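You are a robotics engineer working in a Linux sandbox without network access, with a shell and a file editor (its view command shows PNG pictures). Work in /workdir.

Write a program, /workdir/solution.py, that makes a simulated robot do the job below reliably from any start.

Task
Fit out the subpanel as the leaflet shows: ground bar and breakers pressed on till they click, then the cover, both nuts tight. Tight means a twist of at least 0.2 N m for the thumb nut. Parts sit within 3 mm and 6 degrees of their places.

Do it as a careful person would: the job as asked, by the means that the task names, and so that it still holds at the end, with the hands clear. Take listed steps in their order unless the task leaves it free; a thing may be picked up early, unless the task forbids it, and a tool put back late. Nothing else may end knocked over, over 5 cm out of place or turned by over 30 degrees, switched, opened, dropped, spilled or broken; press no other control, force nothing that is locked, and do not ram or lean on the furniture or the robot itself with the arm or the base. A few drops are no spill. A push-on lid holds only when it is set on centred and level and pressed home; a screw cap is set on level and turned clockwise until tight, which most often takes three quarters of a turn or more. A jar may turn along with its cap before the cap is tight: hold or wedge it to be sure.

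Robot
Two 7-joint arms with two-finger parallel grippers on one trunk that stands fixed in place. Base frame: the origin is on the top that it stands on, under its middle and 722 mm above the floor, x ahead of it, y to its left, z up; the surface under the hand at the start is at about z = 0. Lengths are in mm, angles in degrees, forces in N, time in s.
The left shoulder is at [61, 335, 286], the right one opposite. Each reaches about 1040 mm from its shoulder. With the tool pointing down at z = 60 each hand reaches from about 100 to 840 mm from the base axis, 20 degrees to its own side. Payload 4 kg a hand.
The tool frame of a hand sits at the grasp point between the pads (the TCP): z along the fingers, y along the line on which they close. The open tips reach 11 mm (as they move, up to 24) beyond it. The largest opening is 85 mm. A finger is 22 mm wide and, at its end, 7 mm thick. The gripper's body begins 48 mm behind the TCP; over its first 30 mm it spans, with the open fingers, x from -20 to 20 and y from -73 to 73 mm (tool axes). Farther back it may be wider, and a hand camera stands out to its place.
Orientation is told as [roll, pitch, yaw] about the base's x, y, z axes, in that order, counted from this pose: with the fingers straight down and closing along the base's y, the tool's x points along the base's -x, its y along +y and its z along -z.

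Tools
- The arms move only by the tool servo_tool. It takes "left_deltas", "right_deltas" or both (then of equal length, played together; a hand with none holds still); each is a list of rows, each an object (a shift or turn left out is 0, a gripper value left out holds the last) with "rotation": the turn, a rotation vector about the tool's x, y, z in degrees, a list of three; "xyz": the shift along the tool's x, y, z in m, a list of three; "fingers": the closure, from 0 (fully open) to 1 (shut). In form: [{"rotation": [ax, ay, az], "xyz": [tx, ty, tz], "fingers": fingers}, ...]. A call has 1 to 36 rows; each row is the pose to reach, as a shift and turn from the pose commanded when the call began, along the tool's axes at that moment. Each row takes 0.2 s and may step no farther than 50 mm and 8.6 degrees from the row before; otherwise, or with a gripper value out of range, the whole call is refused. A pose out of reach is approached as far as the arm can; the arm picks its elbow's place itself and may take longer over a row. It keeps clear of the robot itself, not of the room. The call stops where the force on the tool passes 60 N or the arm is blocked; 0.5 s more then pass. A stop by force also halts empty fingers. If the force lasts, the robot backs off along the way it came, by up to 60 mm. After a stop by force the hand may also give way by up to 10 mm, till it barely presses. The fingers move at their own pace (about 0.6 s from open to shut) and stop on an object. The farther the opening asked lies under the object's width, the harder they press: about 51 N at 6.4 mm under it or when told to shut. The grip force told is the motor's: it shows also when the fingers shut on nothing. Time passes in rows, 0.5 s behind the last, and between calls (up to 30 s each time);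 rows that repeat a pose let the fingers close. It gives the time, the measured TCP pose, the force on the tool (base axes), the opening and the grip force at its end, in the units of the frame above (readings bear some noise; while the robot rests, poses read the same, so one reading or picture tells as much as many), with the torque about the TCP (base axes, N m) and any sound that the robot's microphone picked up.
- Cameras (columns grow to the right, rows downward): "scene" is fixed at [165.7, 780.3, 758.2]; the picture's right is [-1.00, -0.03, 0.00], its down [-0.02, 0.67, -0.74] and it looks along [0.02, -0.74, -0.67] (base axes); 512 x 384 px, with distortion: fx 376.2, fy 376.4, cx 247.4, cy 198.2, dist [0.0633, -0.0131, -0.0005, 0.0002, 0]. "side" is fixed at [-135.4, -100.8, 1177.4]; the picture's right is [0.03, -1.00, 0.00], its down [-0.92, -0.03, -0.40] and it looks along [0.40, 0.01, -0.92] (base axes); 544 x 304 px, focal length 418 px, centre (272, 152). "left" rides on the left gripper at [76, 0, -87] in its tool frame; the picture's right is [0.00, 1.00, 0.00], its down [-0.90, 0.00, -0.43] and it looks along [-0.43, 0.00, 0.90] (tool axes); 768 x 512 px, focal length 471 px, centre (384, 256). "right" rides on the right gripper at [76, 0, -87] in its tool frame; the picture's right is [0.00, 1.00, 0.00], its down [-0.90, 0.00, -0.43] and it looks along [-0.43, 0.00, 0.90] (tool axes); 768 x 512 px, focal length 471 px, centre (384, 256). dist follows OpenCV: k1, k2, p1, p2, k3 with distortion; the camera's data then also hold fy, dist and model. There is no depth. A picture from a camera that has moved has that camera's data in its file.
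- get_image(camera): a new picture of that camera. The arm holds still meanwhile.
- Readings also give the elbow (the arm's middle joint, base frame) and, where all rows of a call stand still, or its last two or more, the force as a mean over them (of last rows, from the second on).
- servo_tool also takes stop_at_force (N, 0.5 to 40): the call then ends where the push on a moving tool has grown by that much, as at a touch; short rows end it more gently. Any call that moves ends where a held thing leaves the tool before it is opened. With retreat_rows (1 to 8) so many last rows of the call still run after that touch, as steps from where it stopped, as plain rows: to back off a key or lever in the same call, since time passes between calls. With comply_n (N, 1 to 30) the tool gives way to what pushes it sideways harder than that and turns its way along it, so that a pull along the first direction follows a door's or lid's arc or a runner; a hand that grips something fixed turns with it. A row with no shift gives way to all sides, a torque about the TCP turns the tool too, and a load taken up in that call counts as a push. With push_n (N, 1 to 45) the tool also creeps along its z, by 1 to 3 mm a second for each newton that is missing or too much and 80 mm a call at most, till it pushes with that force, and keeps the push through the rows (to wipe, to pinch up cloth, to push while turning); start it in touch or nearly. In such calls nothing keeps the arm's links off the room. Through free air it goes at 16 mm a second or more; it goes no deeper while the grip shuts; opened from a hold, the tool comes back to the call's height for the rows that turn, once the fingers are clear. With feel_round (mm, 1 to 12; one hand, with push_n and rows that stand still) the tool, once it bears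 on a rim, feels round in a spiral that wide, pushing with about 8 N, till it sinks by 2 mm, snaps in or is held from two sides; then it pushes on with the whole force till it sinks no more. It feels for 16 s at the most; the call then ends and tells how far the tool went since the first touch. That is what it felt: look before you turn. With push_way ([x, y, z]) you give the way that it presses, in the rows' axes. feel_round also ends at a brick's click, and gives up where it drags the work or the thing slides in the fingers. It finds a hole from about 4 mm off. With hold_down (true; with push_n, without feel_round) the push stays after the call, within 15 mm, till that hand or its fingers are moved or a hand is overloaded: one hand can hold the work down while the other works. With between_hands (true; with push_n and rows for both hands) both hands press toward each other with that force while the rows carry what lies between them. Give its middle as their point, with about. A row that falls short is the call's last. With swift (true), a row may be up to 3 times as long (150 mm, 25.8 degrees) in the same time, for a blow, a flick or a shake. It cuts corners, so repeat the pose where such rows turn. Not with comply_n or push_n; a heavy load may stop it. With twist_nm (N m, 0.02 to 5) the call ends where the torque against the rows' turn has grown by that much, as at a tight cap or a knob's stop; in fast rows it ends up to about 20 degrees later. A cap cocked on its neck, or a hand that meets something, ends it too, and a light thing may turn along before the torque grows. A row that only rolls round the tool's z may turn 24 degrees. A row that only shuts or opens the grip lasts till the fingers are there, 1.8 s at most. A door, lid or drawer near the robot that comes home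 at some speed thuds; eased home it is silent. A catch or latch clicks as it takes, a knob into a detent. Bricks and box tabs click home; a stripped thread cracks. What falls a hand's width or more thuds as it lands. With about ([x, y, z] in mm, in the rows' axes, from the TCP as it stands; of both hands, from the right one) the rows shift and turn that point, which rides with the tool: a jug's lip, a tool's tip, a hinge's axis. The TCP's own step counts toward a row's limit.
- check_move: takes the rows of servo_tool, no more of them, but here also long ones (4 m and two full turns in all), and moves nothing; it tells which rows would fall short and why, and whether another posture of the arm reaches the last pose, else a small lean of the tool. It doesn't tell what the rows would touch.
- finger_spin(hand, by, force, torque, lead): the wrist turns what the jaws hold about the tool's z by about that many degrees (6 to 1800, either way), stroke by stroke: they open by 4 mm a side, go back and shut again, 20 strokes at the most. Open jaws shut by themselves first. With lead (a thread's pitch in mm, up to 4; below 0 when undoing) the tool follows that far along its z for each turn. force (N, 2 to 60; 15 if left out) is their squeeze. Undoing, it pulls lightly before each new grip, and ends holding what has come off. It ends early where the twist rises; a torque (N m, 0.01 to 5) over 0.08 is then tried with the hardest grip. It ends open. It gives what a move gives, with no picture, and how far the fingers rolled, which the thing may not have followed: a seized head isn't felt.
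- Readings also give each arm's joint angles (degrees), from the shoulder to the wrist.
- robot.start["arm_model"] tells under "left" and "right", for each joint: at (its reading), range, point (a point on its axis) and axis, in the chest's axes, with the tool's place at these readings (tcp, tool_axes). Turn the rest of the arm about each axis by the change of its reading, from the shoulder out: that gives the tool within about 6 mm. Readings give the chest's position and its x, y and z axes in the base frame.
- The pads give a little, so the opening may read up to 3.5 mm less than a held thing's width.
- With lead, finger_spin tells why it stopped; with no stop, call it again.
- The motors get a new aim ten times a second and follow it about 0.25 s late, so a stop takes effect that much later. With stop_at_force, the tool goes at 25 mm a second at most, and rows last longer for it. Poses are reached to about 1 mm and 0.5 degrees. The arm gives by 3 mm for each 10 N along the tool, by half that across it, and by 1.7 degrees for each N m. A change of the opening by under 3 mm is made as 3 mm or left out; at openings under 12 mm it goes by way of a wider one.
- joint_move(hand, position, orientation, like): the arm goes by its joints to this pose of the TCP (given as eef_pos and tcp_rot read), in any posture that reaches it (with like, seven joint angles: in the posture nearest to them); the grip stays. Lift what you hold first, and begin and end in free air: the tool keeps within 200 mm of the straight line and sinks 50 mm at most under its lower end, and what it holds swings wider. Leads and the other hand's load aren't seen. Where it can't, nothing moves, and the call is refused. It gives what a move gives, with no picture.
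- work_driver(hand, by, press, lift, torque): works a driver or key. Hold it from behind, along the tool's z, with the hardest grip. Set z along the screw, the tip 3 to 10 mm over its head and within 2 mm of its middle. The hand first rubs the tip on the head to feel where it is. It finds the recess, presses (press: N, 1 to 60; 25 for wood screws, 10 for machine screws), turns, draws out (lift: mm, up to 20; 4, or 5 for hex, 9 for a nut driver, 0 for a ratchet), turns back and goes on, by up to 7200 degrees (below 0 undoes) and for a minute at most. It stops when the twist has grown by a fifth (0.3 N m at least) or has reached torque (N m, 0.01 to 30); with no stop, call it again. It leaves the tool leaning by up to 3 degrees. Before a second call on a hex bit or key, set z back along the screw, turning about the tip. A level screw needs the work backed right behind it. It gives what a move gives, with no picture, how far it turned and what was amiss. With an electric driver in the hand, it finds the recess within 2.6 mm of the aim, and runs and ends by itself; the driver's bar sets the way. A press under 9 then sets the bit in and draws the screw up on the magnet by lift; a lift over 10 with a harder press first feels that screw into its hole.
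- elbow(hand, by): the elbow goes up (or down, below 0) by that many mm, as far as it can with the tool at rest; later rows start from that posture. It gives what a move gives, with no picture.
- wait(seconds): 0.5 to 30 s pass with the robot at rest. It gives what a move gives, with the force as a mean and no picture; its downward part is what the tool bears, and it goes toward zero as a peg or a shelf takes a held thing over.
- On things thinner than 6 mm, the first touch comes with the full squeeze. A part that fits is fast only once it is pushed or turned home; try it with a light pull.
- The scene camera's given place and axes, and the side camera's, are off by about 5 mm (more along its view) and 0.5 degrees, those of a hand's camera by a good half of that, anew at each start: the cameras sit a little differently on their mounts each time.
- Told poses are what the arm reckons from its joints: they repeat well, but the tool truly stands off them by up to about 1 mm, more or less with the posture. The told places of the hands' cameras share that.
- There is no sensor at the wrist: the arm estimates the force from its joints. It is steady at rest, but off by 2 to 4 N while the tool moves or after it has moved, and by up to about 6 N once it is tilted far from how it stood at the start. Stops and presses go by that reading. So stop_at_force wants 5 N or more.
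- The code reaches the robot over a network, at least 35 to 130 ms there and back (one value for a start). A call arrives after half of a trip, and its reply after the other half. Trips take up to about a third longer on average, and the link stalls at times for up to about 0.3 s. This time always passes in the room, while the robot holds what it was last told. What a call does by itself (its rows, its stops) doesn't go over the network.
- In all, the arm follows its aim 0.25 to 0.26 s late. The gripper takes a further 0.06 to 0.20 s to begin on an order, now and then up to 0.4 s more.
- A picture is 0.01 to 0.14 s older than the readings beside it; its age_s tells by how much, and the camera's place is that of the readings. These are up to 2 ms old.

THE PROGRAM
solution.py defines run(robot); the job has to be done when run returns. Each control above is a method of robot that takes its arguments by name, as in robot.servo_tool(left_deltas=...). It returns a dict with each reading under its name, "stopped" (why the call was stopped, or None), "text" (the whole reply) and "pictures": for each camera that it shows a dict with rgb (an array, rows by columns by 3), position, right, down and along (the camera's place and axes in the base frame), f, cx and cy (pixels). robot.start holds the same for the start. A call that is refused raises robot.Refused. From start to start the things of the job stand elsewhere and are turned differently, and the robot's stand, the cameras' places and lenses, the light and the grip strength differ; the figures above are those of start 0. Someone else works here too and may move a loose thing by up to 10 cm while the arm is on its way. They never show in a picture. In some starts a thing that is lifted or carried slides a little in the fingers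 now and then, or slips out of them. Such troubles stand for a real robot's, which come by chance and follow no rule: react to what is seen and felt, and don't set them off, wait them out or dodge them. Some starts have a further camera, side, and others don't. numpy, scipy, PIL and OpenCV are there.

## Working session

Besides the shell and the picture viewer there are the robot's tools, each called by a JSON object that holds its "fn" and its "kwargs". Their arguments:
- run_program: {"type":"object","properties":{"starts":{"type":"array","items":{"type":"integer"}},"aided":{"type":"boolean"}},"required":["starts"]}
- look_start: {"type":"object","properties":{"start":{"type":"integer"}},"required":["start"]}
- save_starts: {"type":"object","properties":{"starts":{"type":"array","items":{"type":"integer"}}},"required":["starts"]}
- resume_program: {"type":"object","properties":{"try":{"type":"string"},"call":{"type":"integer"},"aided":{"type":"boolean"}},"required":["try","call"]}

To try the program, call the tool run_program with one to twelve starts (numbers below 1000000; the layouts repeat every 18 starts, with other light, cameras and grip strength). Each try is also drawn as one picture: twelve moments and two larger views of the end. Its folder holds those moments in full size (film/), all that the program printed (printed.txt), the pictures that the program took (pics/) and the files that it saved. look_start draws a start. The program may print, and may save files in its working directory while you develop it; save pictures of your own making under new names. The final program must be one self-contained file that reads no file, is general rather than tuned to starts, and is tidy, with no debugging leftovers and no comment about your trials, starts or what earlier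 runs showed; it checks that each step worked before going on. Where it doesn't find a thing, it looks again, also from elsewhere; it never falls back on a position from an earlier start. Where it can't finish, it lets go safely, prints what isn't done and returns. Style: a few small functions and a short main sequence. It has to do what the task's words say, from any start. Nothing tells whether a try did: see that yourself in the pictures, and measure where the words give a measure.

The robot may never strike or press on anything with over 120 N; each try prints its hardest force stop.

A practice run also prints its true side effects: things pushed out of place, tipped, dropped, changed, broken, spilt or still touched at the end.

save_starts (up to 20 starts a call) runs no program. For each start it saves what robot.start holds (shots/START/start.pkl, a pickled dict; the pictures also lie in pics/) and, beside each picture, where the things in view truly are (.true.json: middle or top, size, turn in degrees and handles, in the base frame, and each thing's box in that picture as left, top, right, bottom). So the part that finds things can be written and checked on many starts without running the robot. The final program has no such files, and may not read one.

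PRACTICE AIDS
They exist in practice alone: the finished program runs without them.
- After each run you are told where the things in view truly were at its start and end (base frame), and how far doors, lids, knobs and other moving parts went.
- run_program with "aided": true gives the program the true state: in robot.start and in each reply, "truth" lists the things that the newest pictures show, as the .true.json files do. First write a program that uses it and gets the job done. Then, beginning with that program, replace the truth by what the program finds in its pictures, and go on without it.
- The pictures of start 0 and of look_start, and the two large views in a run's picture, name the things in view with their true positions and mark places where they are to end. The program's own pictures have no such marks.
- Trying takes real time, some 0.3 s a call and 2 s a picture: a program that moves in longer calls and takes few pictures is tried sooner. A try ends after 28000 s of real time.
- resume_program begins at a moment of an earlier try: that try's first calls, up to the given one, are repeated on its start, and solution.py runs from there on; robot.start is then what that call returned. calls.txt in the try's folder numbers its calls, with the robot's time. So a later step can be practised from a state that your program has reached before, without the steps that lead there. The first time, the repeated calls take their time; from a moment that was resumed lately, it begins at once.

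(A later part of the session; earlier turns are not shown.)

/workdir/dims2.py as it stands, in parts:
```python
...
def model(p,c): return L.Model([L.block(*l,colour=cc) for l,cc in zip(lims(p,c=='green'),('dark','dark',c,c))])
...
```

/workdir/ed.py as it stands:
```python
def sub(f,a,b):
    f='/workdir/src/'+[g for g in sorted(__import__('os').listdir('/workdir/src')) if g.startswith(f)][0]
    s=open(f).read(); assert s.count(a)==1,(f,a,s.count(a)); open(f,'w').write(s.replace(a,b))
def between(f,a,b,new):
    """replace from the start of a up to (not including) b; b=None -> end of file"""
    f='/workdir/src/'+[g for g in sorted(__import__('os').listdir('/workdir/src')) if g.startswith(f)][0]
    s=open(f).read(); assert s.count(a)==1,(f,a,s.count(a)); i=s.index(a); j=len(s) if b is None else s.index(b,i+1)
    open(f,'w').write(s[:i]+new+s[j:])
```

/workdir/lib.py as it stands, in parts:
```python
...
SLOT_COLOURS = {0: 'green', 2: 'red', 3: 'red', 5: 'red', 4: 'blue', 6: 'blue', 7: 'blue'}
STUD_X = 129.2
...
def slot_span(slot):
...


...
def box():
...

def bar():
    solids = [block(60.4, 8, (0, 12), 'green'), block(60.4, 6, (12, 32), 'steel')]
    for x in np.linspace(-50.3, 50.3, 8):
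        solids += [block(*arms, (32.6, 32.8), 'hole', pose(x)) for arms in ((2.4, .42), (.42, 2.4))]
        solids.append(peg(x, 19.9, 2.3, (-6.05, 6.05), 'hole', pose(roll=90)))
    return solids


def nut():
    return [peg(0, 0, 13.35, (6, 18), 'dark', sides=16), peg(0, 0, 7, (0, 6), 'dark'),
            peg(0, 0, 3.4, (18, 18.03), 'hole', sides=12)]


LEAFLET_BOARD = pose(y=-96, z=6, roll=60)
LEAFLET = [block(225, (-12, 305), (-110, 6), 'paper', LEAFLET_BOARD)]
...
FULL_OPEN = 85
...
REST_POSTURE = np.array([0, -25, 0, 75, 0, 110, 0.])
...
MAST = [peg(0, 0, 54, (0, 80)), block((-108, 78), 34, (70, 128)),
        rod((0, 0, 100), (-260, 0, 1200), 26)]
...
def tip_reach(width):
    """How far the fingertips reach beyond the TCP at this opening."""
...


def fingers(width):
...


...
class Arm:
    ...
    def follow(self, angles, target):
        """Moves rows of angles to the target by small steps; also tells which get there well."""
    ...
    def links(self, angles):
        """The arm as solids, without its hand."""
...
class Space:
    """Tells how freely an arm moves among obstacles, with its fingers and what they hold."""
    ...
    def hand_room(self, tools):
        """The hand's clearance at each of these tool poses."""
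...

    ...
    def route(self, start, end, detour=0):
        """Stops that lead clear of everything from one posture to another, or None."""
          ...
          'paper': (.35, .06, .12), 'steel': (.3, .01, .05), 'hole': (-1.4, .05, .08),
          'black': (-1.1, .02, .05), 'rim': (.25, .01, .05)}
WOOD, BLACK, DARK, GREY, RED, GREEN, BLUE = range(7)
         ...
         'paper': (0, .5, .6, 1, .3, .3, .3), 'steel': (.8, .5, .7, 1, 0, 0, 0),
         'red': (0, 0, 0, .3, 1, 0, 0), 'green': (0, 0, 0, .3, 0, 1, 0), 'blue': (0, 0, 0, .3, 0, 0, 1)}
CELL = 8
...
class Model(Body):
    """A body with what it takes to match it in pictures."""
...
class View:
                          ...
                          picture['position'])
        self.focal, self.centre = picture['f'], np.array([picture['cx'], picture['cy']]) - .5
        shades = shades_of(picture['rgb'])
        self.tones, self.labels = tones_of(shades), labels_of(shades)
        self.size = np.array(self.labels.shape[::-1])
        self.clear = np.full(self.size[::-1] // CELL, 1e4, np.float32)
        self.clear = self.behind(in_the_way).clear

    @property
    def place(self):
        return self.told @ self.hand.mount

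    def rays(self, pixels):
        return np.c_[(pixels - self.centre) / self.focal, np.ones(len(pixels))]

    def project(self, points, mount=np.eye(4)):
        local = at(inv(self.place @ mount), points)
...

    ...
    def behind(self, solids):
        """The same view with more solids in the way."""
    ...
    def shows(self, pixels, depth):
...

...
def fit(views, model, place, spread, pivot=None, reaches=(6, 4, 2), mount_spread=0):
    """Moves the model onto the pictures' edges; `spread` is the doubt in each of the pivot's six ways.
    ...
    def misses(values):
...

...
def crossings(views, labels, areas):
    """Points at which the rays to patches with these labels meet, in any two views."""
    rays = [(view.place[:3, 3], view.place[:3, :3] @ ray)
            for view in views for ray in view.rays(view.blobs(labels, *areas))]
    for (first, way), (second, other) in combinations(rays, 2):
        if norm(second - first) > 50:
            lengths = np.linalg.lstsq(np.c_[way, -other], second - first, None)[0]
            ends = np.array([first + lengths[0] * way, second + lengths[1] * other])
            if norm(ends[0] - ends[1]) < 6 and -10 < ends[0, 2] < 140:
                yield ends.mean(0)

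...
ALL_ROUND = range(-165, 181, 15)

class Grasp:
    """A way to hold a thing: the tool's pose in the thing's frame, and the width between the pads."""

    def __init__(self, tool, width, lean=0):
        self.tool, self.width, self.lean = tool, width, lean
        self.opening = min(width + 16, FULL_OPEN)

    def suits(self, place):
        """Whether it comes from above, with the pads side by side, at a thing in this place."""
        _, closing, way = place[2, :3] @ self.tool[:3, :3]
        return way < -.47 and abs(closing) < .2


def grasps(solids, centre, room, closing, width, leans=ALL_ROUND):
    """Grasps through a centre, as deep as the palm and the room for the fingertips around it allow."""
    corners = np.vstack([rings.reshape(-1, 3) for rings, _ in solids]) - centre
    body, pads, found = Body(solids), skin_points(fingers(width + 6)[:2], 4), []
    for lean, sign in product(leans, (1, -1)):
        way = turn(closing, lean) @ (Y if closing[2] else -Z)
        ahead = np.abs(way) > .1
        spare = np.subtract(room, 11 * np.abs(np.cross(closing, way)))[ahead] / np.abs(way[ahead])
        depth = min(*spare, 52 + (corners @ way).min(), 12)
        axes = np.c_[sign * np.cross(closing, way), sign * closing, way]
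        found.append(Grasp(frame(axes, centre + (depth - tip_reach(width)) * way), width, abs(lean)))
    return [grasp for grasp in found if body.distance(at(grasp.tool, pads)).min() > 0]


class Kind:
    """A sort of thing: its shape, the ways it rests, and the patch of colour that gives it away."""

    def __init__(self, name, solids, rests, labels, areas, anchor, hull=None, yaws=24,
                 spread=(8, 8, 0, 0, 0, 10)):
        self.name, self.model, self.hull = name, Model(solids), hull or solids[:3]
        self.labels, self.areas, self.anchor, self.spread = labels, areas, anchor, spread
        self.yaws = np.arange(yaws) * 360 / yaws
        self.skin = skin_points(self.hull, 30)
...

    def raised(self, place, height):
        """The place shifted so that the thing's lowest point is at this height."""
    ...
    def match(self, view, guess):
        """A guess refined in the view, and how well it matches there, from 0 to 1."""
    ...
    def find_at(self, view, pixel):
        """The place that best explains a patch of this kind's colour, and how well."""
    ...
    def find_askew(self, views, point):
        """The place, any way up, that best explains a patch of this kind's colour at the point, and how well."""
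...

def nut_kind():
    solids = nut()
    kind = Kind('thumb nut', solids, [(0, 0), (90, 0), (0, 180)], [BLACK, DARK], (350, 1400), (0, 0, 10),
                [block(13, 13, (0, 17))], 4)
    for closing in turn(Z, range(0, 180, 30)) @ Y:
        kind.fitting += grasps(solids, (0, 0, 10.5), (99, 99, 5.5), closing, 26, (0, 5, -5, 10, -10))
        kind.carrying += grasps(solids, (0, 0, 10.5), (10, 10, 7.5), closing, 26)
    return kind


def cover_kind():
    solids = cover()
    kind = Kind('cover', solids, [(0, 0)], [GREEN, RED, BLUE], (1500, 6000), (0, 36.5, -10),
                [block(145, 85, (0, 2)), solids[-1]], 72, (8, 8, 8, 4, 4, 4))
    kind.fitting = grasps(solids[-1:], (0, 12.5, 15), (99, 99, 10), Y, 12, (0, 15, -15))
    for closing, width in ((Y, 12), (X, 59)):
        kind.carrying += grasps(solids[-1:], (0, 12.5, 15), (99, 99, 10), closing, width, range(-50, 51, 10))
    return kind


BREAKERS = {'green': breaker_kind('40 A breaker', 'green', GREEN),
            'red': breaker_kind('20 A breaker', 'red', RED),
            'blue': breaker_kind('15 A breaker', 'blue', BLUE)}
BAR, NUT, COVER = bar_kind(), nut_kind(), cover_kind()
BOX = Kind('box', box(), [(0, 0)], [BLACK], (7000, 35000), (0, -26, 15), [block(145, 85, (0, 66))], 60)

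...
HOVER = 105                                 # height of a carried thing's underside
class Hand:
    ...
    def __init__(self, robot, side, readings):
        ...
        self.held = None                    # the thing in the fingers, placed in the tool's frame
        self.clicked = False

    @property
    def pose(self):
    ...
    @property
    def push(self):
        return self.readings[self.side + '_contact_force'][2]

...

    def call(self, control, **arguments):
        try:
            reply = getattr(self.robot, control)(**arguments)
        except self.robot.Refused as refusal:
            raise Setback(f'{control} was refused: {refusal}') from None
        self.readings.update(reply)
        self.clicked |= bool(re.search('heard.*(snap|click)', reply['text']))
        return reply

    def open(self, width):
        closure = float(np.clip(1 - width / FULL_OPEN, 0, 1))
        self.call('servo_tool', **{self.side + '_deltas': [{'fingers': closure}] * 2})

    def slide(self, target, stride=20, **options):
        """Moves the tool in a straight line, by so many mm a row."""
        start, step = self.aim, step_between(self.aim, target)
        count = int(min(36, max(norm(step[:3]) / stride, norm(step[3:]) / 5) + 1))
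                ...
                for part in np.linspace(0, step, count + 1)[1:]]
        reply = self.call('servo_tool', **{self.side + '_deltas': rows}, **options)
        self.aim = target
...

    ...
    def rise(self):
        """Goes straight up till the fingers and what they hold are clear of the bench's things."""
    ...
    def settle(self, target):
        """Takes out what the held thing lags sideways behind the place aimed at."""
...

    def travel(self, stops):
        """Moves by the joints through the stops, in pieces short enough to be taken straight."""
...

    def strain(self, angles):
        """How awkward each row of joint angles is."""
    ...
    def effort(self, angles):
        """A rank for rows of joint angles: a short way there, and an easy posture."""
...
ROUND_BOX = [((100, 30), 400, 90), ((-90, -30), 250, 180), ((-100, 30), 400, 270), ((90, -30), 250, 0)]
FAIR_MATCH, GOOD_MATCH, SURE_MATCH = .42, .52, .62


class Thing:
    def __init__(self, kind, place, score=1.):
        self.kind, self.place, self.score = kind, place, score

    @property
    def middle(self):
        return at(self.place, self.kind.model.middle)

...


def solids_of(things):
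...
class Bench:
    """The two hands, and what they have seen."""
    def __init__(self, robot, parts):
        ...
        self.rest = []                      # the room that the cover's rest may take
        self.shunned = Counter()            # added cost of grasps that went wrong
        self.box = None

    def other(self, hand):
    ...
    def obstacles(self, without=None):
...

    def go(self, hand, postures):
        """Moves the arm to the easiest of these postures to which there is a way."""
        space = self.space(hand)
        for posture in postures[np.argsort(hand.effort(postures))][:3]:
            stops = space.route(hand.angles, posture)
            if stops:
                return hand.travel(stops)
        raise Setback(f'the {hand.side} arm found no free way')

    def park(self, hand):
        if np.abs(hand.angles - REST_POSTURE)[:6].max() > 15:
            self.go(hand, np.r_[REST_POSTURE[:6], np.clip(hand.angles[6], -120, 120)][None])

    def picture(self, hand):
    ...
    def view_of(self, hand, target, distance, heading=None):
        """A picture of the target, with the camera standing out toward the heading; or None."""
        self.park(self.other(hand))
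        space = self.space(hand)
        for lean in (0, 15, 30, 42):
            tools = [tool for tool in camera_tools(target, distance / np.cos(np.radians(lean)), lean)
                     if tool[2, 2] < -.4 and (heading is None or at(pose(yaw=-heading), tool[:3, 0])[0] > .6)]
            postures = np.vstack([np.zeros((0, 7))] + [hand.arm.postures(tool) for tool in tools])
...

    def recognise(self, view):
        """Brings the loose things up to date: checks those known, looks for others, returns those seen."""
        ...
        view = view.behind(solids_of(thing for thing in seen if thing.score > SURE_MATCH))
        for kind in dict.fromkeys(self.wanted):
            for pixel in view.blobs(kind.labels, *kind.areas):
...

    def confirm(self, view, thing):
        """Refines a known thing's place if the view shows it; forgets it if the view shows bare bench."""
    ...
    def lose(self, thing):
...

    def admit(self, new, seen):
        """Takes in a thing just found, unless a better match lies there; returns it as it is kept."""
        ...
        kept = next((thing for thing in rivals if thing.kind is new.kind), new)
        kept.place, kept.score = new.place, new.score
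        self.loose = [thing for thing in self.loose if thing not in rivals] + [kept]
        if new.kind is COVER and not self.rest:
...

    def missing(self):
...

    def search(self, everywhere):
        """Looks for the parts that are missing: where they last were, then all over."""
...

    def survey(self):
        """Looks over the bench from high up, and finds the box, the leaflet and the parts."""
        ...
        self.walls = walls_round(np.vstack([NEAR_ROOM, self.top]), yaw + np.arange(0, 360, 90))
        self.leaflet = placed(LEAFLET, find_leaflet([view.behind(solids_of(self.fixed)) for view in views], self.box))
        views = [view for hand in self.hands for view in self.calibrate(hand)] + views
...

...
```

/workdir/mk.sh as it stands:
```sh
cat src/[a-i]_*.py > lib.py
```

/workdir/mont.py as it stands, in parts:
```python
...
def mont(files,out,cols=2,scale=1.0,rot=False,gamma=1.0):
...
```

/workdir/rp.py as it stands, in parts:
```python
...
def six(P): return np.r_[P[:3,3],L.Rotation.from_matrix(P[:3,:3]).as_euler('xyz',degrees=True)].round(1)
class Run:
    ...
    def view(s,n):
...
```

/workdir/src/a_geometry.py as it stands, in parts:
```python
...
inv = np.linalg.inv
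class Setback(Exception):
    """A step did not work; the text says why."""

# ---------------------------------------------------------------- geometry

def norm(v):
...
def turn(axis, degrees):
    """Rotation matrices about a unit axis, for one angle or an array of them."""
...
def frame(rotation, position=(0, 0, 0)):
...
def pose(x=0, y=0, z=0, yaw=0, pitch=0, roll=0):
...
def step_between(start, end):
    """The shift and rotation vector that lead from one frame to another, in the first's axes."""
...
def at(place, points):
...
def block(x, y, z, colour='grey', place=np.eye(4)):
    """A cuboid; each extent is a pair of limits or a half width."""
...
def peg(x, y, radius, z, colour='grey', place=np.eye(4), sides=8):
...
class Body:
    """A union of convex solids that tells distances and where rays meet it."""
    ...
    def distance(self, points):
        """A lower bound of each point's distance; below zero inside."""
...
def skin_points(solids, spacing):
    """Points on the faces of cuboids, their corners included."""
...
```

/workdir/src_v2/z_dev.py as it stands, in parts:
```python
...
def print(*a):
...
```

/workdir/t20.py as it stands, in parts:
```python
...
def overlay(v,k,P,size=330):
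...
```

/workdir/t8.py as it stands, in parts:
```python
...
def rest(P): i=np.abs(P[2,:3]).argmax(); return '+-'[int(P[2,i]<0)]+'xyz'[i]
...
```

```bash
cd /workdir; python3 t20.py 013_start38 nut 37 40 44; cp v/m.png v/a.png; python3 t20.py 013_start38 cover 38 39 40; cp v/m.png v/b.png;  python3 t20.py 013_start12 bar 43 46 54; cp v/m.png v/c.png; python3 - <<'E'
import cv2,numpy as np
a,b,c=[cv2.imread(f'/workdir/v/{x}.png') for x in 'abc']; print(a.shape,b.shape,c.shape)
im=np.vstack([a[:528],b[:264],c[:264]]); cv2.imwrite('/workdir/v/m.png',im)
E
```

```text
[250.  -2.  76.] 3 0.54 [252.7  -0.1  67.   -4.8  -2.3  79.8] [251.8  -0.3  76. ] 5
[ 287. -131.   71.] 3 0.45 [ 250.1 -130.4   68.3    1.9   -0.1  -89.9] [ 249.7 -130.4   80.1] 4
(264, 792, 3) (264, 792, 3) (264, 792, 3)Traceback (most recent call last):
  File "/workdir/t20.py", line 15, in <module>
    mont.mont(ims,'v/m.png',len(V)*(2 if len(V)<3 else 1),.8)
    ~~~~~~~~~^^^^^^^^^^^^^^^^^^^^^^^^^^^^^^^^^^^^^^^^^^^^^^^^
  File "/workdir/mont.py", line 10, in mont
    h=max(i.shape[0] for i in ims); w=max(i.shape[1] for i in ims)
ValueError: max() iterable argument is empty
```

View /workdir/v/m.png

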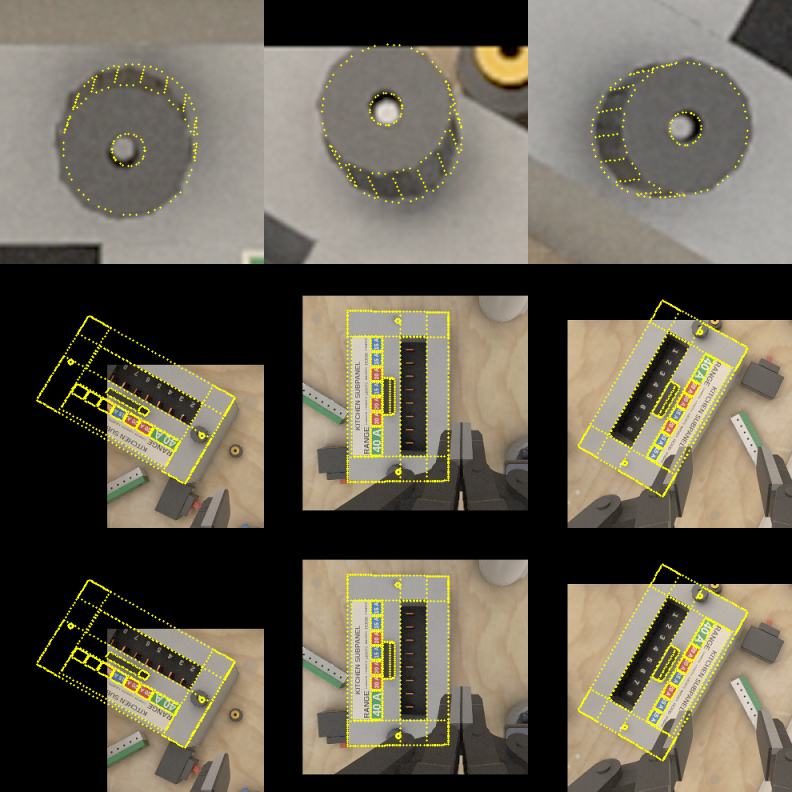

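```bash
cd /workdir; cat > t21.py <<'E'
from rp import *
import mont
r=Run('013_start38'); ims=[]; V=[]
for n in (37,38,40,44,39):
    v=r.view(n); V.append(v)
k=L.NUT
for p in L.crossings(V,k.labels,(250,1400)): print(p.round())
E
python3 t21.py | sort | uniq | head -20; grep "seen" runs/013_start38/log.txt | grep "NEW thum\|GONE thum" | cut -c1-200
```

```text
[243.  48. -10.]
[250.  -2.  76.]
[250.  -2.  77.]
   168 c82   seen NEW thum 0.82 [116. 105.   9.];
   168 c82   seen NEW grou 0.88 [ 426. -117.    8.]; NEW 20 A 0.89 [383.   9.  12.]; NEW thum 0.86 [451.  68.   9.];
   276 c120   seen 15 A 0.49 d3.0; NEW thum 0.81 [120.  47.   9.]; GONE thum [116. 105.   9.];
   572 c204   seen 40 A 0.48 d2.3; 15 A 0.70 d1.1; 15 A 0.78 d1.1; 15 A 0.55 d2.8; 20 A 0.71 d2.2; 20 A 0.62 d2.0; NEW thum 0.68 [243.  52.   9.];
```

```bash
cd /workdir; cat > t21.py <<'E'
from rp import *
import mont
from t20 import overlay
r=Run('013_start38'); ims=[]; k=L.NUT; P=L.pose(243,52)@k.rests[2]
for n in range(34,46):
    v=r.view(n); c,d=v.project(L.at(P,[k.model.middle]))
    if v.shows(c,d)[0]:
        Q,sc=k.find_at(v,c[0]); print(n,d.round(),sc and (round(sc,2),six(Q)),v.rgb[int(c[0,1])-1:int(c[0,1])+2,int(c[0,0])+6].mean(0)); ims.append(overlay(v,k,k.match(v,P)[0]))
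mont.mont(ims,'v/m.png',4)
E
python3 t21.py
```

```text
34 [217.] 0 [125.67 103.67  72.  ]
35 [391.] (np.float64(0.7), array([243.3,  51.8,  -0. ,   0. ,   0. ,  -3.8])) [173.67 125.33  37.33]
37 [391.] (np.float64(0.67), array([243.3,  52.3,  -0. ,   0. ,   0. ,  -4. ])) [151.   107.    30.67]
38 [392.] (np.float64(0.69), array([243.5,  51.1,  -0. ,   0. ,   0. ,  -3.9])) [173.67 133.    59.33]
40 [400.] 0 [226.67 165.33  50.67]
43 [399.] (np.float64(0.62), array([242.7,  50.9,  -0. ,   0. ,   0. ,   7.4])) [101.67  77.67  29.33]
44 [399.] (np.float64(0.69), array([245. ,  51. ,  18. , 180. ,   0. ,   4.4])) [187.   145.67  60.  ]
```

View /workdir/v/m.png

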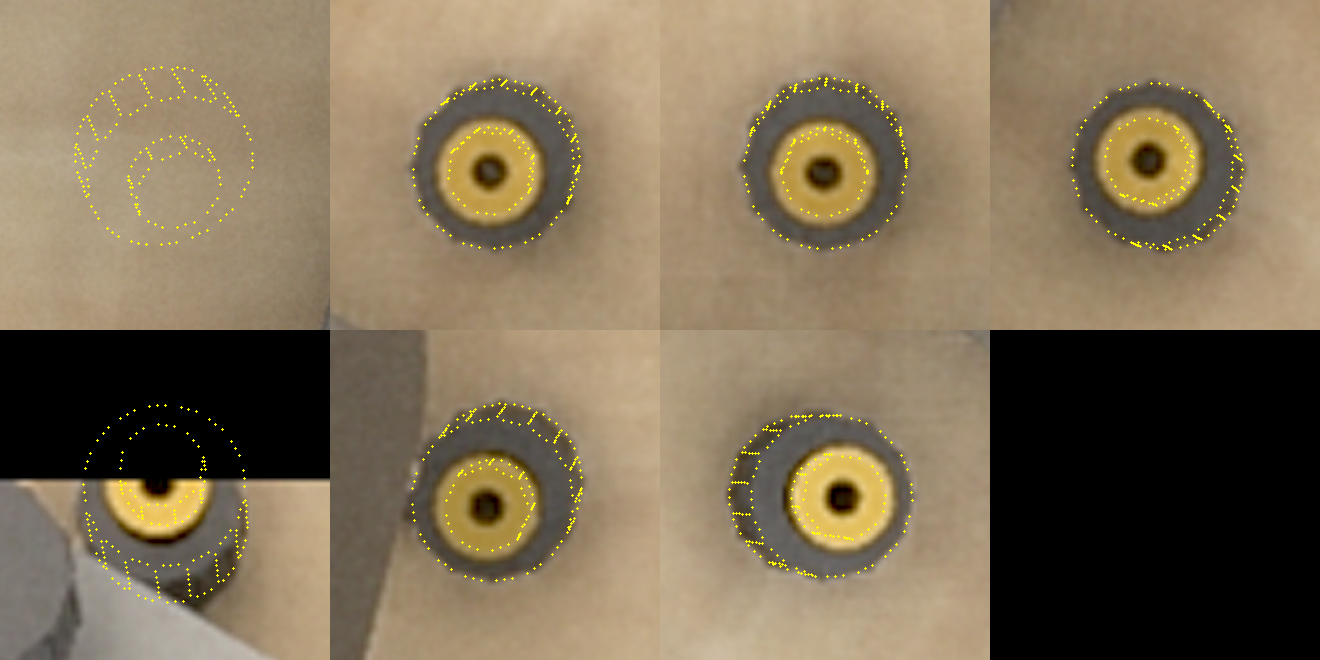

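```bash
cd /workdir; cat > e.py <<'E'
from ed import *
between('b','def nut():','LEAFLET_BOARD =','''def nut():
    return [peg(0, 0, 13.35, (6, 18), 'dark', sides=16), peg(0, 0, 8.4, (0, 6), 'brass', sides=12),
            peg(0, 0, 3.4, (18, 18.03), 'hole', sides=12), peg(0, 0, 2.9, (-.03, 0), 'hole')]


''')
sub('d',"'black': (-1.1, .02, .05), 'rim': (.25, .01, .05)}","'black': (-1.1, .02, .05), 'rim': (.25, .01, .05), 'brass': (-.25, .24, .84)}")
sub('d',"""'blue': (0, 0, 0, .3, 0, 0, 1)}""","""'blue': (0, 0, 0, .3, 0, 0, 1),
         'brass': (1, .3, .4, .2, .6, 1, 0)}""")
sub('d',"if norm(ends[0] - ends[1]) < 6 and -10 < ends[0, 2] < 140:","if norm(ends[0] - ends[1]) < 10 and -20 < ends[0, 2] < 140:")
# kinds
between('e','class Grasp:','class Kind:','''class Grasp:
    """A way to hold a thing: the tool's pose in the thing's frame, and the width between the pads."""

    def __init__(self, tool, width, lean=0):
        self.tool, self.width, self.lean = tool, width, lean

    def suits(self, place):
        """Whether it comes from above, with the pads side by side, at a thing in this place."""
        _, closing, way = place[2, :3] @ self.tool[:3, :3]
        return way < -.47 and abs(closing) < .6


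def grasp_pair(tip, closing, way, width, lean):
    """The two grasps, half a turn apart, that bring the fingertips to this point from this way."""
    return [Grasp(frame(np.c_[sign * np.cross(closing, way), sign * closing, way], tip - tip_reach(width) * way),
                  width, abs(lean)) for sign in (1, -1)]


def grasps(solids, centre, room, closing, width, leans=ALL_ROUND):
    """Grasps through a centre, as deep as the palm and the room for the fingertips around it allow."""
    corners = np.vstack([rings.reshape(-1, 3) for rings, _ in solids]) - centre
    body, pads, found = Body(solids), skin_points(fingers(width + 6)[:2], 4), []
    for lean in leans:
        way = turn(closing, lean) @ (Y if closing[2] else -Z)
        ahead = np.abs(way) > .1
        spare = np.subtract(room, 11 * np.abs(np.cross(closing, way)))[ahead] / np.abs(way[ahead])
        depth = min(*spare, 52 + (corners @ way).min(), 12)
        found += grasp_pair(centre + depth * way, closing, way, width, lean)
    return [grasp for grasp in found if body.distance(at(grasp.tool, pads)).min() > 0]


''')
sub('e','''        self.name, self.model, self.hull = name, Model(solids), hull or solids[:3]''','''        self.name, self.model, self.hull = name, Model(solids), hull or solids[:3]''')
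between('e','def nut_kind():','def cover_kind():','''def nut_kind():
    kind = Kind('thumb nut', nut(), [(0, 0), (0, 90), (120, 90), (240, 90), (0, 180)], [BLACK, DARK],
                (280, 1400), (0, 0, 10), [block(13, 13, (0, 18))], 12)
    for spin, lean in product(turn(Z, range(0, 180, 30)), [5, -5, 10, -10, *ALL_ROUND]):
        way = turn(Y, lean) @ -Z
        room = np.array([10.5, 0, 3.5 if way[2] > 0 else 6.5 if abs(lean) < 15 else 9])
        tip = 12 * Z + np.sign(way.round(3)) * (room - 11 * np.abs(np.cross(Y, way)))
        (kind.fitting if abs(lean) < 15 else kind.carrying).extend(
            grasp_pair(spin @ tip, spin @ Y, spin @ way, 26, lean))
    return kind


''')
sub('e','''    kind.fitting = grasps(solids[-1:], (0, 12.5, 15), (99, 99, 10), Y, 12, (0, 15, -15))''','''    kind.fitting = grasps(solids[-1:], (0, 11.8, 15), (99, 99, 7.5), Y, 12, (0, 15, -15))''')
sub('e','''grasps(solids[-1:], (0, 12.5, 15), (99, 99, 10), closing''','''grasps(solids[-1:], (0, 11.8, 15), (99, 99, 10), closing''')
sub('e',"(0, -26, 15), [block(145, 85, (0, 66))], 60)","(0, -26, 15), box_hull(), 60)")
sub('b','def bar():','''def box_hull():
    """What the fingers have to keep off; the walls are thickened outward."""
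    solids = [block(145, 85, (0, 2.5)), block(108, (-69, 17), (0, 24)), block(92, (-17, -3), (0, 29.5))]
    for side in (-1, 1):
        solids += [block(154, (side * 82.5, side * 94), (0, 66)), block((side * 142.5, side * 154), 94, (0, 66)),
                   block((side * 119, side * 145), 14, (0, 66)), block(3, 3, (66, 82), place=pose(side * STUD_X))]
    return solids


def bar():''')

# hand
between('f','    def call(self','    def open(self','''    def call(self, control, **arguments):
        try:
            reply = getattr(self.robot, control)(**arguments)
        except self.robot.Refused as refusal:
            raise Refusal(f'{control} was refused: {refusal}') from None
        self.readings.update(reply)
        self.clicked |= bool(re.search('heard.*(snap|click)', reply['text']))
        if self.held and control != 'get_image' and 'left the tool' in (reply['stopped'] or ''):
            self.aim = self.pose
            raise Setback(f'the {self.held.kind.name} slipped out')
        return reply

    def servo(self, rows, **options):
        return self.call('servo_tool', **{self.side + '_deltas': rows}, **options)

''')
sub('f',"self.call('servo_tool', **{self.side + '_deltas': [{'fingers': closure}] * 2})","self.servo([{'fingers': closure}] * 2)")
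sub('f',"reply = self.call('servo_tool', **{self.side + '_deltas': rows}, **options)","reply = self.servo(rows, **options)")
sub('f','''        self.clicked = False

''','''        self.planned = None                 # the grasp by which it was taken
        self.clicked = False

''')
sub('f','''    def travel(self, stops):''','''    def feel_in(self):
        """Feels round for the way in, with the held thing bearing on a rim, and follows it down."""
        self.servo([{}] * 2, push_n=10, feel_round=3)
        self.aim = self.pose

    def height_over(self, place):
        """How far the held thing is above this place."""
        return self.pose[2, 3] - (place @ inv(self.held.place))[2, 3]

    def travel(self, stops):''')
sub('a','''# ---------------------------------------------------------------- geometry''','''class Refusal(Setback):
    """The robot would not make a move."""


class Impasse(Setback):
    """There is no move to make."""


# ---------------------------------------------------------------- geometry''')

# bench
between('g','class Thing:','    @property','''class Thing:
    def __init__(self, kind, place, score=1., askew=False):
        self.kind, self.place, self.score = kind, place, score
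        self.askew = askew                  # it does not lie flat on the bench
        self.misses = Counter()             # failed tries to take it, by hand and grasp

''')
sub('g',"        self.shunned = Counter()            # added cost of grasps that went wrong\n","")
between('g','    def go(self','    def park(self','''    def go(self, hand, postures):
        """Moves the arm to the easiest of these postures to which there is a way."""
        space = self.space(hand)
        for posture in postures[np.argsort(hand.effort(postures))][:3]:
            for detour in range(3):
                if not (stops := space.route(hand.angles, posture, detour)):
                    break
                with suppress(Refusal):
                    return hand.travel(stops)
        raise Setback(f'the {hand.side} arm found no free way')

''')
sub('g','''        self.park(self.other(hand))
        space = self.space(hand)
''','''        self.park(self.other(hand))
        if hand.width < FULL_OPEN - 5:
            hand.open(FULL_OPEN)
        space = self.space(hand)
''')
between('g','    def recognise(self','        for kind in dict','''    def fixtures(self):
        return self.leaflet + [block(145, 85, (0, 66), place=self.box)] + solids_of(self.fixed[1:])

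    def recognise(self, view):
        """Brings the loose things up to date: checks those known, looks for others, returns those seen."""
        view = view.behind(self.fixtures())
        seen = [thing for thing in list(self.loose) if thing.askew or self.confirm(view, thing)]
        view = view.behind(solids_of(thing for thing in seen if thing.score > SURE_MATCH and thing.kind is not NUT))
''')
sub('g',"        kept.place, kept.score = new.place, new.score\n","        kept.place, kept.score, kept.askew = new.place, new.score, new.askew\n")
between('g','    def search(self','    def survey(self','''    def recognise_askew(self, views, kind):
        """Looks for one thing of this kind that lies in the box, on it or against something."""
        known, tried, best = Body(MAST + solids_of(self.loose + self.fixed[1:])), [], (None, ASKEW_MATCH)
        for point in crossings(views, kind.labels, kind.areas):
            if known.distance(point) > 0 and all(norm(point - other) > 10 for other in tried):
                tried.append(point)
                place, score = kind.find_askew([view for view in views if view.shows(*view.project(point[None]))], point)
                if score > best[1] and known.distance(at(place, kind.model.middle)) > 3:
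                    best = place, score
        if best[0] is not None:
            self.loose.append(Thing(kind, best[0], GOOD_MATCH, askew=True))

    def inspect(self, point, sides):
        """Looks for the missing parts round a point, from so many sides."""
        views = []
        for bearing in range(0, 360, 360 // sides):
            target = at(pose(*point[:2], yaw=bearing), (80 * (sides > 1), 0, 0))
            for hand in sorted(self.hands, key=lambda hand: abs(norm(hand.arm.shoulder - point) - 500)):
                if self.missing() and (view := self.view_of(hand, target, 400)):
                    self.recognise(view)
                    views.append(view)
                    break
        for kind in self.missing():
            self.recognise_askew(views, kind)

    def search(self, kinds):
        """Looks for missing parts where they last were, and for those of these kinds all over."""
        clues, self.clues = self.clues[::-1][:3], []
        for clue in clues:
            self.inspect(clue, 3)
        lacking = set(kinds) - {thing.kind for thing in self.loose}
        middle = self.box[:3, 3]
        spots = sorted(self.spots(0, 230), key=lambda spot: norm(spot - (clues + [middle])[0]))
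        stations = [(middle, 3)] * bool(clues) + [(spot, 1) for spot in spots] * bool(clues or lacking or kinds[1:])
        for point, sides in stations + [(spot, 3) for spot in [middle] + spots] * bool(lacking):
            if set(kinds) & set(self.missing()):
                self.inspect(point, sides)

''')
sub('g',"FAIR_MATCH, GOOD_MATCH, SURE_MATCH = .42, .52, .62","ASKEW_MATCH, FAIR_MATCH, GOOD_MATCH, SURE_MATCH = .3, .42, .52, .62")
sub('g',"[view.behind(solids_of(self.fixed)) for view in views], self.box))","[view.behind(self.fixtures()) for view in views], self.box))")
E
python3 e.py
cat > src/h_plan.py <<'E'

# ---------------------------------------------------------------- planning how to get a part to its seat

ROOMY, CRAMPED = 16, 6                      # how much wider than the thing the fingers open


class Site:
    """A place of a thing, and the grasps that come at it from above there."""

    def __init__(self, kind, place, choice, spare=ROOMY, seat=False):
        self.place, self.spare, self.seat = place, spare, seat
        self.above = kind.raised(place, max(HOVER, at(place, kind.model.corners)[:, 2].min() + 30))
        self.grasps = [grasp for grasp in choice if grasp.suits(place)]

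    def moved(self, shift):
        site = copy(self)
        site.place, site.above = shift @ self.place, shift @ self.above
        return site

    def opening(self, grasp):
        return min(grasp.width + self.spare, FULL_OPEN)

    def tools(self, grasp):
        """The tool's poses: gripping, lifted with the thing, and drawn back without it."""
        gripping, lifted = self.place @ grasp.tool, self.above @ grasp.tool
        back = (.6 * (gripping[2, 3] - lifted[2, 3])) * gripping[:2, 2]
        return gripping, lifted, pose(*back) @ lifted

    def room(self, space, grasp):
        """The hand's clearance on its ways to and from the thing; a cramped site makes do with less."""
        gripping, *ends = self.tools(grasp)
        tools = [gripping + share * (end - gripping) for end in ends for share in (.2, .5, 1)]
        return space.hand_room([gripping] + tools).min() + 4 * (self.spare < ROOMY)


def levelled(place):
    """The place turned the least so that the thing's most upright axis stands plumb."""
    axis = np.abs(place[2, :3]).argmax()
    tilt = np.cross(place[:3, axis] * np.sign(place[2, axis]), Z)
    return frame(Rotation.from_rotvec(tilt).as_matrix() @ place[:3, :3], place[:3, 3])


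def site_of(thing, spare=ROOMY):
    """The site of a loose thing; the bar, which lies aslant on the bench, is taken as if it lay level."""
    kind, place = thing.kind, thing.place
    if kind is BAR and not thing.askew:
        place = levelled(place @ pose(*kind.model.middle)) @ pose(*-kind.model.middle)
    return Site(kind, place, kind.fitting + kind.carrying, spare)


class Planner:
    """Finds the next move of one thing toward its seat, by way of stops on the bench if need be."""

    def __init__(self, bench, thing, seats):
        self.bench, self.thing, self.kind = bench, thing, thing.kind
        self.seats = [Site(self.kind, seat, self.kind.fitting, CRAMPED, True) for seat in seats]
        self.around = Body(bench.obstacles(thing) + bench.rest + [hand.arm.foot for hand in bench.hands])
        self.stops = [self.stops_for(rest) for rest in self.kind.rests]
        self.space, self.option, self.solvable = map(cache, (self.space, self.option, self.solvable))

    def stops_for(self, rest):
        """Free places on the bench at which the thing can rest this way up, the handiest first."""
        site, skin = site_of(Thing(self.kind, rest)), at(rest, self.kind.skin)
        radius = norm(skin[:, :2]).max()
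        spots = self.bench.spots(.6 * radius + 60)
        room = self.around.distance(spots) - radius
        reach = np.array([norm((spots - hand.arm.shoulder)[:, :2]) for hand in self.bench.hands])
        rank = np.abs(reach - 450).clip(80).sum(0) / 2 + norm(spots - self.thing.middle) / 5 - 3 * room.clip(None, 80)
        chosen = []
        for spot in spots[np.argsort(rank)[:300]]:
            if len(chosen) < 8 and all(norm(spot - other) > 100 for other in chosen):
                chosen.append(spot)
        shifts = [pose(x, y, yaw=yaw) for x, y, _ in chosen for yaw in (0, 90, 180, 270, 45, 135, 225, 315)]
        return [site.moved(shift) for shift in shifts if self.around.distance(at(shift, skin)).min() > 20]

    def space(self, hand, opening):
        parked = self.bench.other(hand).arm.links(REST_POSTURE)
        return Space(hand.arm, self.bench.obstacles(self.thing) + parked, opening)

    def option(self, hand, site, grasp):
        """What it costs to use the grasp at the site (or inf), and the postures lifted and drawn back."""
        space, tools = self.space(hand, site.opening(grasp)), site.tools(grasp)
        postures = hand.arm.postures(tools[0])
        if len(postures) and (room := site.room(space, grasp)) > 0:
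            arm_room, ends = space.arm_room(postures), []
            good = arm_room > 5
            for tool in tools[1:]:
                angles, reached = hand.arm.follow(postures, tool)
                ends.append(angles)
                good &= reached & (np.abs(angles - postures).max(1) < 45)
                if good.any():
                    arm_room = np.minimum(arm_room, space.arm_room(angles))
                    good &= arm_room > 5
            if good.any():
                lean = np.degrees(np.arccos(np.clip(-tools[0][2, 2], -1, 1)))
                cost = (hand.strain(postures) + 2 * np.maximum(50 - arm_room, 0))[good].min()
                return cost + lean ** 2 / 40 + 8 * max(0, 6 - room), ends[0][good], ends[1][good]
        return np.inf, None, None

    def moves(self, site, stops_left, lean):
        """Yields cost, hand, grasp and end of the moves from the site that lead on to the seat, if there is one."""
        for ends in self.stops if stops_left else [self.seats]:
            shared = [grasp for grasp in site.grasps if ends and grasp in ends[0].grasps
                      and (stops_left or grasp.lean <= lean)]
            takes = [(cost, hand, grasp) for hand, grasp in product(self.bench.hands, shared)
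                     if not stops_left or (cost := self.option(hand, site, grasp)[0]) < np.inf]
            for end in ends if takes else ():
                if not (stops_left and self.seats) or self.solvable(end, stops_left - 1, lean):
                    for _, hand, grasp in takes:
                        if (cost := self.option(hand, end, grasp)[0]) < np.inf:
                            if (cost := cost + self.option(hand, site, grasp)[0]) < np.inf:
                                yield cost, hand, grasp, end

    def solvable(self, site, stops_left, lean):
        return next(self.moves(site, stops_left, lean), None)

    def least_lean(self):
        """How far from upright the tool has to lean at the seat."""
        leans = (grasp.lean for seat in self.seats for grasp in seat.grasps for hand in self.bench.hands
                 if self.option(hand, seat, grasp)[0] < np.inf)
        return min(leans, default=0)

    def next_move(self, stops, spare):
        """The best of the first moves found with so many stops: cost, hand, grasp, start and end; or None."""
        site, lean, moves = site_of(self.thing, spare), self.least_lean(), []
        untried = (move for move in self.moves(site, stops, lean) if self.thing.misses[move[1:3]] < 2)
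        for cost, hand, grasp, end in islice(untried, 30):
            cost += self.solvable(end, stops - 1, lean)[0] if stops and self.seats else 0
            moves.append((cost + 100 * self.thing.misses[hand, grasp], hand, grasp, site, end))
        return min(moves, key=lambda move: move[0], default=None)
E
python3 - <<'E'
import sys; sys.path.insert(0,'/workdir')
from ed import *
sub('h','''            takes = [(cost, hand, grasp) for hand, grasp in product(self.bench.hands, shared)
                     if not stops_left or (cost := self.option(hand, site, grasp)[0]) < np.inf]''','''            takes = [(hand, grasp) for hand, grasp in product(self.bench.hands, shared)
                     if not stops_left or self.option(hand, site, grasp)[0] < np.inf]''')
sub('h',"for _, hand, grasp in takes:","for hand, grasp in takes:")
E
cat > src/i_job.py <<'E'

# ---------------------------------------------------------------- handling a part

def look_at_held(bench, hand):
    """Measures how the thing sits in the fingers, in which it can slide and swing."""
    view, held, tool = bench.picture(hand), hand.held, hand.pose
    model, slips = held.kind.model, np.array([3, 1, 3, 2, 5, 2])
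    place, met, _ = fit([view], model, tool @ held.place, slips * [.1, 1, .1, .3, .1, .3], tool, (10, 6, 3))
    if met < .78 or norm(at(place, model.middle) - at(tool @ held.place, model.middle)) > 2.5:
        fits = [fit([view], model, tool @ pose(x, 0, z, pitch=swing) @ held.place, slips, tool, (20, 12, 6, 3))
                for x, z, swing in product((-12, -6, 0, 6, 12), (0, 7), (-12, 0, 12))]
        place, met, _ = max([(place, met + .06, None)] + fits, key=lambda found: found[1])
    if met < .38:
        raise Setback(f'the {held.kind.name} cannot be made out in the fingers')
    held.place = inv(tool) @ place


def look_again(bench, hand, thing, postures):
    """Goes to a posture above the thing and makes sure that it still lies there."""
    planned = thing.place
    bench.go(hand, postures)
    if thing not in bench.recognise(bench.picture(hand)) and thing in bench.loose:
        view = bench.view_of(hand, thing.middle, 330)
        if view and thing not in bench.recognise(view) and thing in bench.loose:
            bench.lose(thing)
        bench.go(hand, postures)
    if thing not in bench.loose or norm(step_between(planned, thing.place)) > 20:
        raise Setback(f'the {thing.kind.name} does not lie as expected')


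def pick(bench, hand, thing, grasp, spare):
    """Takes the thing from above, and lifts it."""
    site, name = site_of(thing, spare), thing.kind.name
    gripping, lifted, back = site.tools(grasp)
    thing.misses[hand, grasp] += 1
    if site.room(Space(hand.arm, bench.obstacles(thing), site.opening(grasp)), grasp) < -2:
        raise Setback(f'there is no room to take the {name} this way')
    hand.open(site.opening(grasp))
    hand.reach(back)
    hand.slide(gripping, stride=5, stop_at_force=10)
    if norm(step_between(hand.pose, gripping)) < 4:
        hand.open(0)
    if abs(hand.width - grasp.width) > 4.5:
        hand.open(site.opening(grasp))
        bench.doubt(thing)
        raise Setback(f'the fingers missed the {name}')
    bench.loose.remove(thing)
    hand.held, hand.planned = Thing(thing.kind, inv(hand.pose) @ thing.place), grasp
    hand.reach(lifted, stride=12)
    look_at_held(bench, hand)


def lower(hand, place, pauses):
    """Lowers the held thing to the place till it bears, truing it up at the heights given."""
    tool = place @ inv(hand.held.place)
    hand.reach(pose(z=hand.height_over(place)) @ tool)
    height = hand.aim[2, 3] - tool[2, 3]
    for pause in [pause for pause in pauses if pause < height] + [-4]:
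        if hand.slide(pose(z=pause - height) @ hand.aim, stride=4 if pause > 0 else 2, stop_at_force=8)['stopped']:
            return
        height = pause
        if pause > 0:
            hand.settle(place)


def draw_back(hand, kind, grasp):
    """Takes the open hand away from a thing that it held by this grasp."""
    hand.slide(Site(kind, hand.pose @ inv(grasp.tool), []).tools(grasp)[2], stride=10)


def let_go(hand, spare):
    """Takes the push off the held thing, opens and draws back."""
    hand.slide(pose(z=hand.pose[2, 3] - hand.aim[2, 3]) @ hand.aim)
    kind, grasp, hand.held = hand.held.kind, hand.grasp(), None
    hand.open(hand.width + spare)
    draw_back(hand, kind, grasp)


def set_down(bench, hand, place):
    look_at_held(bench, hand)
    lower(hand, place, (12,))
    if hand.height_over(place) > 7:
        bench.rest.append(peg(*place[:2, 3], 60, (0, 30)))
        raise Setback('something is in the way on the bench')
    bench.loose.append(Thing(hand.held.kind, place))
    let_go(hand, ROOMY)


def insert(bench, hand, seat, proud):
    """Brings the held part down onto its seat, or to so many mm above it; feels for the way if it catches."""
    start = hand.pose
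    hand.clicked = False
    for _ in range(3):
        look_at_held(bench, hand)
        lower(hand, seat, (66, 19))
        for _ in range(2):
            if hand.height_over(seat) > proud:
                hand.feel_in()
        if hand.height_over(seat) <= proud:
            return
        hand.reach(pose(z=start[2, 3] - hand.aim[2, 3]) @ hand.aim)
    raise Setback(f'the {hand.held.kind.name} does not go into its place')


def press_home(bench, hand, seat):
    insert(bench, hand, seat, 5.5)
    resting = hand.force
    for _ in range(12):
        if hand.clicked or hand.force[2] > 52:
            break
        hand.slide(pose(*.08 * (hand.force - resting)[:2], -2.2) @ hand.aim, stride=1.5)
    if not hand.clicked:
        raise Setback(f'the {hand.held.kind.name} did not click')
    let_go(hand, CRAMPED)


def lay_on(bench, hand, seat):
    insert(bench, hand, seat, 3)
    let_go(hand, CRAMPED)


def screw_on(bench, hand, seat):
    insert(bench, hand, seat, 10)
    grasp, hand.held, turned, tight = hand.grasp(), None, 0, False
    for _ in range(8):
        rolled, stopped = hand.spin(720, torque=.3, lead=1)
        turned += rolled
        if tight := turned > NUT_RUN and 'rose to the torque' in stopped:
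            break
    else:
        hand.spin(-min(turned + 180, 1800), lead=-1)
        hand.open(grasp.width + CRAMPED + 2)
        bench.clues.append(seat[:3, 3])
    draw_back(hand, NUT, grasp)
    if not tight:
        raise Setback('the thumb nut did not come tight')


# ---------------------------------------------------------------- the job

NUT_RUN = 1400                              # a nut that binds before it has turned so far is not down
STEPS = ([(BAR, [pose(0, 50, 2.5, yaw) for yaw in (0, 180)], press_home)]
         + [(BREAKERS[colour], [pose(np.mean(slot_span(slot)), -26, 16)], press_home)
            for slot, colour in SLOT_COLOURS.items()]
         + [(COVER, [pose(z=66)], lay_on)]
         + [(NUT, [pose(side * STUD_X, 0, 68)], screw_on) for side in (-1, 1)])


def choose(bench, kind, seats):
    """A planner and its next move: for the handiest part of this kind, or else for a thing in its way."""
    parts = sorted((thing for thing in bench.loose if thing.kind is kind),
                   key=lambda thing: norm(thing.middle - bench.box[:3, 3]))
    parts = [part for part in parts if part.askew] or parts
    planners = [Planner(bench, part, [bench.box @ seat for seat in seats]) for part in parts]
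    for spare, stops, planner in product((ROOMY, CRAMPED + 2), range(4), planners):
        if move := planner.next_move(stops, spare):
            return planner, move
    for part in parts:
        for thing in sorted(bench.loose, key=lambda thing: norm(thing.middle - part.middle))[1:]:
            if norm(thing.middle - part.middle) < 130 and thing.kind is not COVER:
                if move := (planner := Planner(bench, thing, [])).next_move(1, ROOMY):
                    return planner, move
        bench.lose(part)
    raise Impasse(f'no {kind.name} can be reached' if parts else f'no {kind.name} is to be seen')


def advance(bench, kind, seats, fasten):
    """Takes a part one move on toward its seat; tells whether it is now fitted."""
    bench.search([kind])
    planner, (_, hand, grasp, site, end) = choose(bench, kind, seats)
    bench.park(bench.other(hand))
    hand.open(site.opening(grasp))
    look_again(bench, hand, planner.thing, planner.option(hand, site, grasp)[2])
    pick(bench, hand, planner.thing, grasp, site.spare)
    postures = planner.option(hand, end, hand.grasp())[1]
    if postures is None and end.seat:
        raise Setback(f'the {kind.name} sits askew in the fingers')
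    bench.go(hand, planner.option(hand, end, grasp)[1] if postures is None else postures)
    if end.seat:
        seat = hand.box @ inv(bench.box) @ end.place
        fasten(bench, hand, seat)
        bench.fixed.append(Thing(kind, seat))
        bench.wanted.remove(kind)
    else:
        set_down(bench, hand, end.place)
    return end.seat


def put_aside(bench, hand):
    """Sets the held thing down on a free spot of the bench, or where it is if none can be reached."""
    planner = Planner(bench, Thing(hand.held.kind, hand.pose @ hand.held.place), [])
    options = (planner.option(hand, site, grasp)[1] for grasp in (hand.grasp(), hand.planned)
               for sites in planner.stops for site in sites if grasp.suits(site.place))
    for postures in islice((postures for postures in options if postures is not None), 3):
        with suppress(Impasse):
            bench.go(hand, postures)
            break
    hand.slide(pose(z=-hand.pose[2, 3]) @ hand.aim, stride=5, stop_at_force=8)
    bench.clues.append(hand.pose[:3, 3])
    let_go(hand, ROOMY)


def recover(bench):
    """Gets both hands empty and up in free air."""
    for hand in bench.hands * 4:
        with suppress(Setback):
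            if hand.held:
                hand.open(0)
            if hand.held and hand.width < 4:
                bench.clues.append(hand.pose[:3, 3])
                hand.held = None
            hand.rise()
            if hand.held:
                put_aside(bench, hand)


def install(bench, kind, seats, fasten):
    """Fits one part, setback after setback, as long as there is hope."""
    patience = 24
    while patience > 0 and not any(hand.held for hand in bench.hands):
        patience -= 1
        try:
            if advance(bench, kind, seats, fasten):
                return
        except Setback as setback:
            print(f'Setback: {setback}.')
            patience -= 6 * isinstance(setback, Impasse)
            recover(bench)
    raise Setback(f'the {kind.name} could not be fitted')


def run(robot):
    bench = Bench(robot, [kind for kind, _, _ in STEPS])
    try:
        bench.survey()
        bench.search(bench.wanted)
        for step in STEPS:
            install(bench, *step)
        print('The subpanel is fitted out.')
    except Setback as setback:
        recover(bench)
        print(f'Stopped: {setback}. Not fitted: {", ".join(kind.name for kind in bench.wanted)}.')
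    for hand in bench.hands:
        with suppress(Setback):
            bench.park(hand)
E
cat > e.py <<'E'
from ed import *
sub('g',"raise Setback(f'the {hand.side} arm found no free way')","raise Impasse(f'the {hand.side} arm found no free way')")
sub('g','''    def admit(self''','''    def doubt(self, thing):
        """Forgets a thing that lay askew, as no later picture would correct its place."""
        if thing.askew:
            self.lose(thing)

    def admit(self''')
sub('f','''    def push(self):
        return self.readings[self.side + '_contact_force'][2]''','''    def force(self):
        return np.array(self.readings[self.side + '_contact_force'], float)''')
sub('f','''    def height_over''','''    def spin(self, degrees, **options):
        """Turns what is between the fingers; returns how far they rolled and why they stopped."""
        reply = self.call('finger_spin', hand=self.side, by=degrees, **options)
        self.aim = self.pose
        rolled = re.search(r'rolled\\D*(\\d+)', reply['text'])
        return int(rolled[1]) if rolled else 0, reply['stopped'] or ''

    def height_over''')
E
python3 e.py; sh mk.sh; grep "finge" runs/013_start38/log.txt | cut -c1-330; grep -h -i "rolled" runs/008*/printed.txt | head -3 | cut -c1-300
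```

```text
   265 c114 PRINT Setback: the fingers missed the thumb nut.
   404 c182     finge l [250.0, -1.1, 100.9, 0.6, -2.6, 10.2] F [0.7, 0.8, 0.8] w 39.1   ['fingers rolled: 720.0']
   463 c183     finge l [249.9, -1.3, 99.7, 0.2, -3.3, 9.9] F [-0.4, 2.0, 1.6] w 39.1   ['fingers rolled: 720.0']
   532 c184     finge l [249.9, -0.9, 99.9, -2.4, -1.8, 69.4] F [-0.5, -0.1, 1.1] w 39.1  the twist at the wrist rose to the torque asked for ['fingers rolled: 684.0']
spin t 79.3 [299.8, -51.0, 101.0] [0.7, -0.4, -90.0] F [-0.1, 1.6, 0.6] M [-0.21, 0.01, -0.05] w 40.3 g 0.1  ['fingers rolled: 720.0', 'strokes: 5']
spin t 137.7 [300.5, -51.5, 99.8] [-0.6, -0.5, -89.8] F [0.4, -0.8, 1.6] M [0.11, 0.06, -0.1] w 40.3 g 0.0  ['fingers rolled: 720.0', 'strokes: 5']
spin t 204.4 [299.9, -50.7, 98.3] [-0.3, 0.7, -23.1] F [-0.2, 1.1, 1.1] M [-0.13, -0.01, -0.07] w 39.1 g 0.0 the twist at the wrist rose to the torque asked for ['fingers rolled: 682.0', 'strokes: 6']
```

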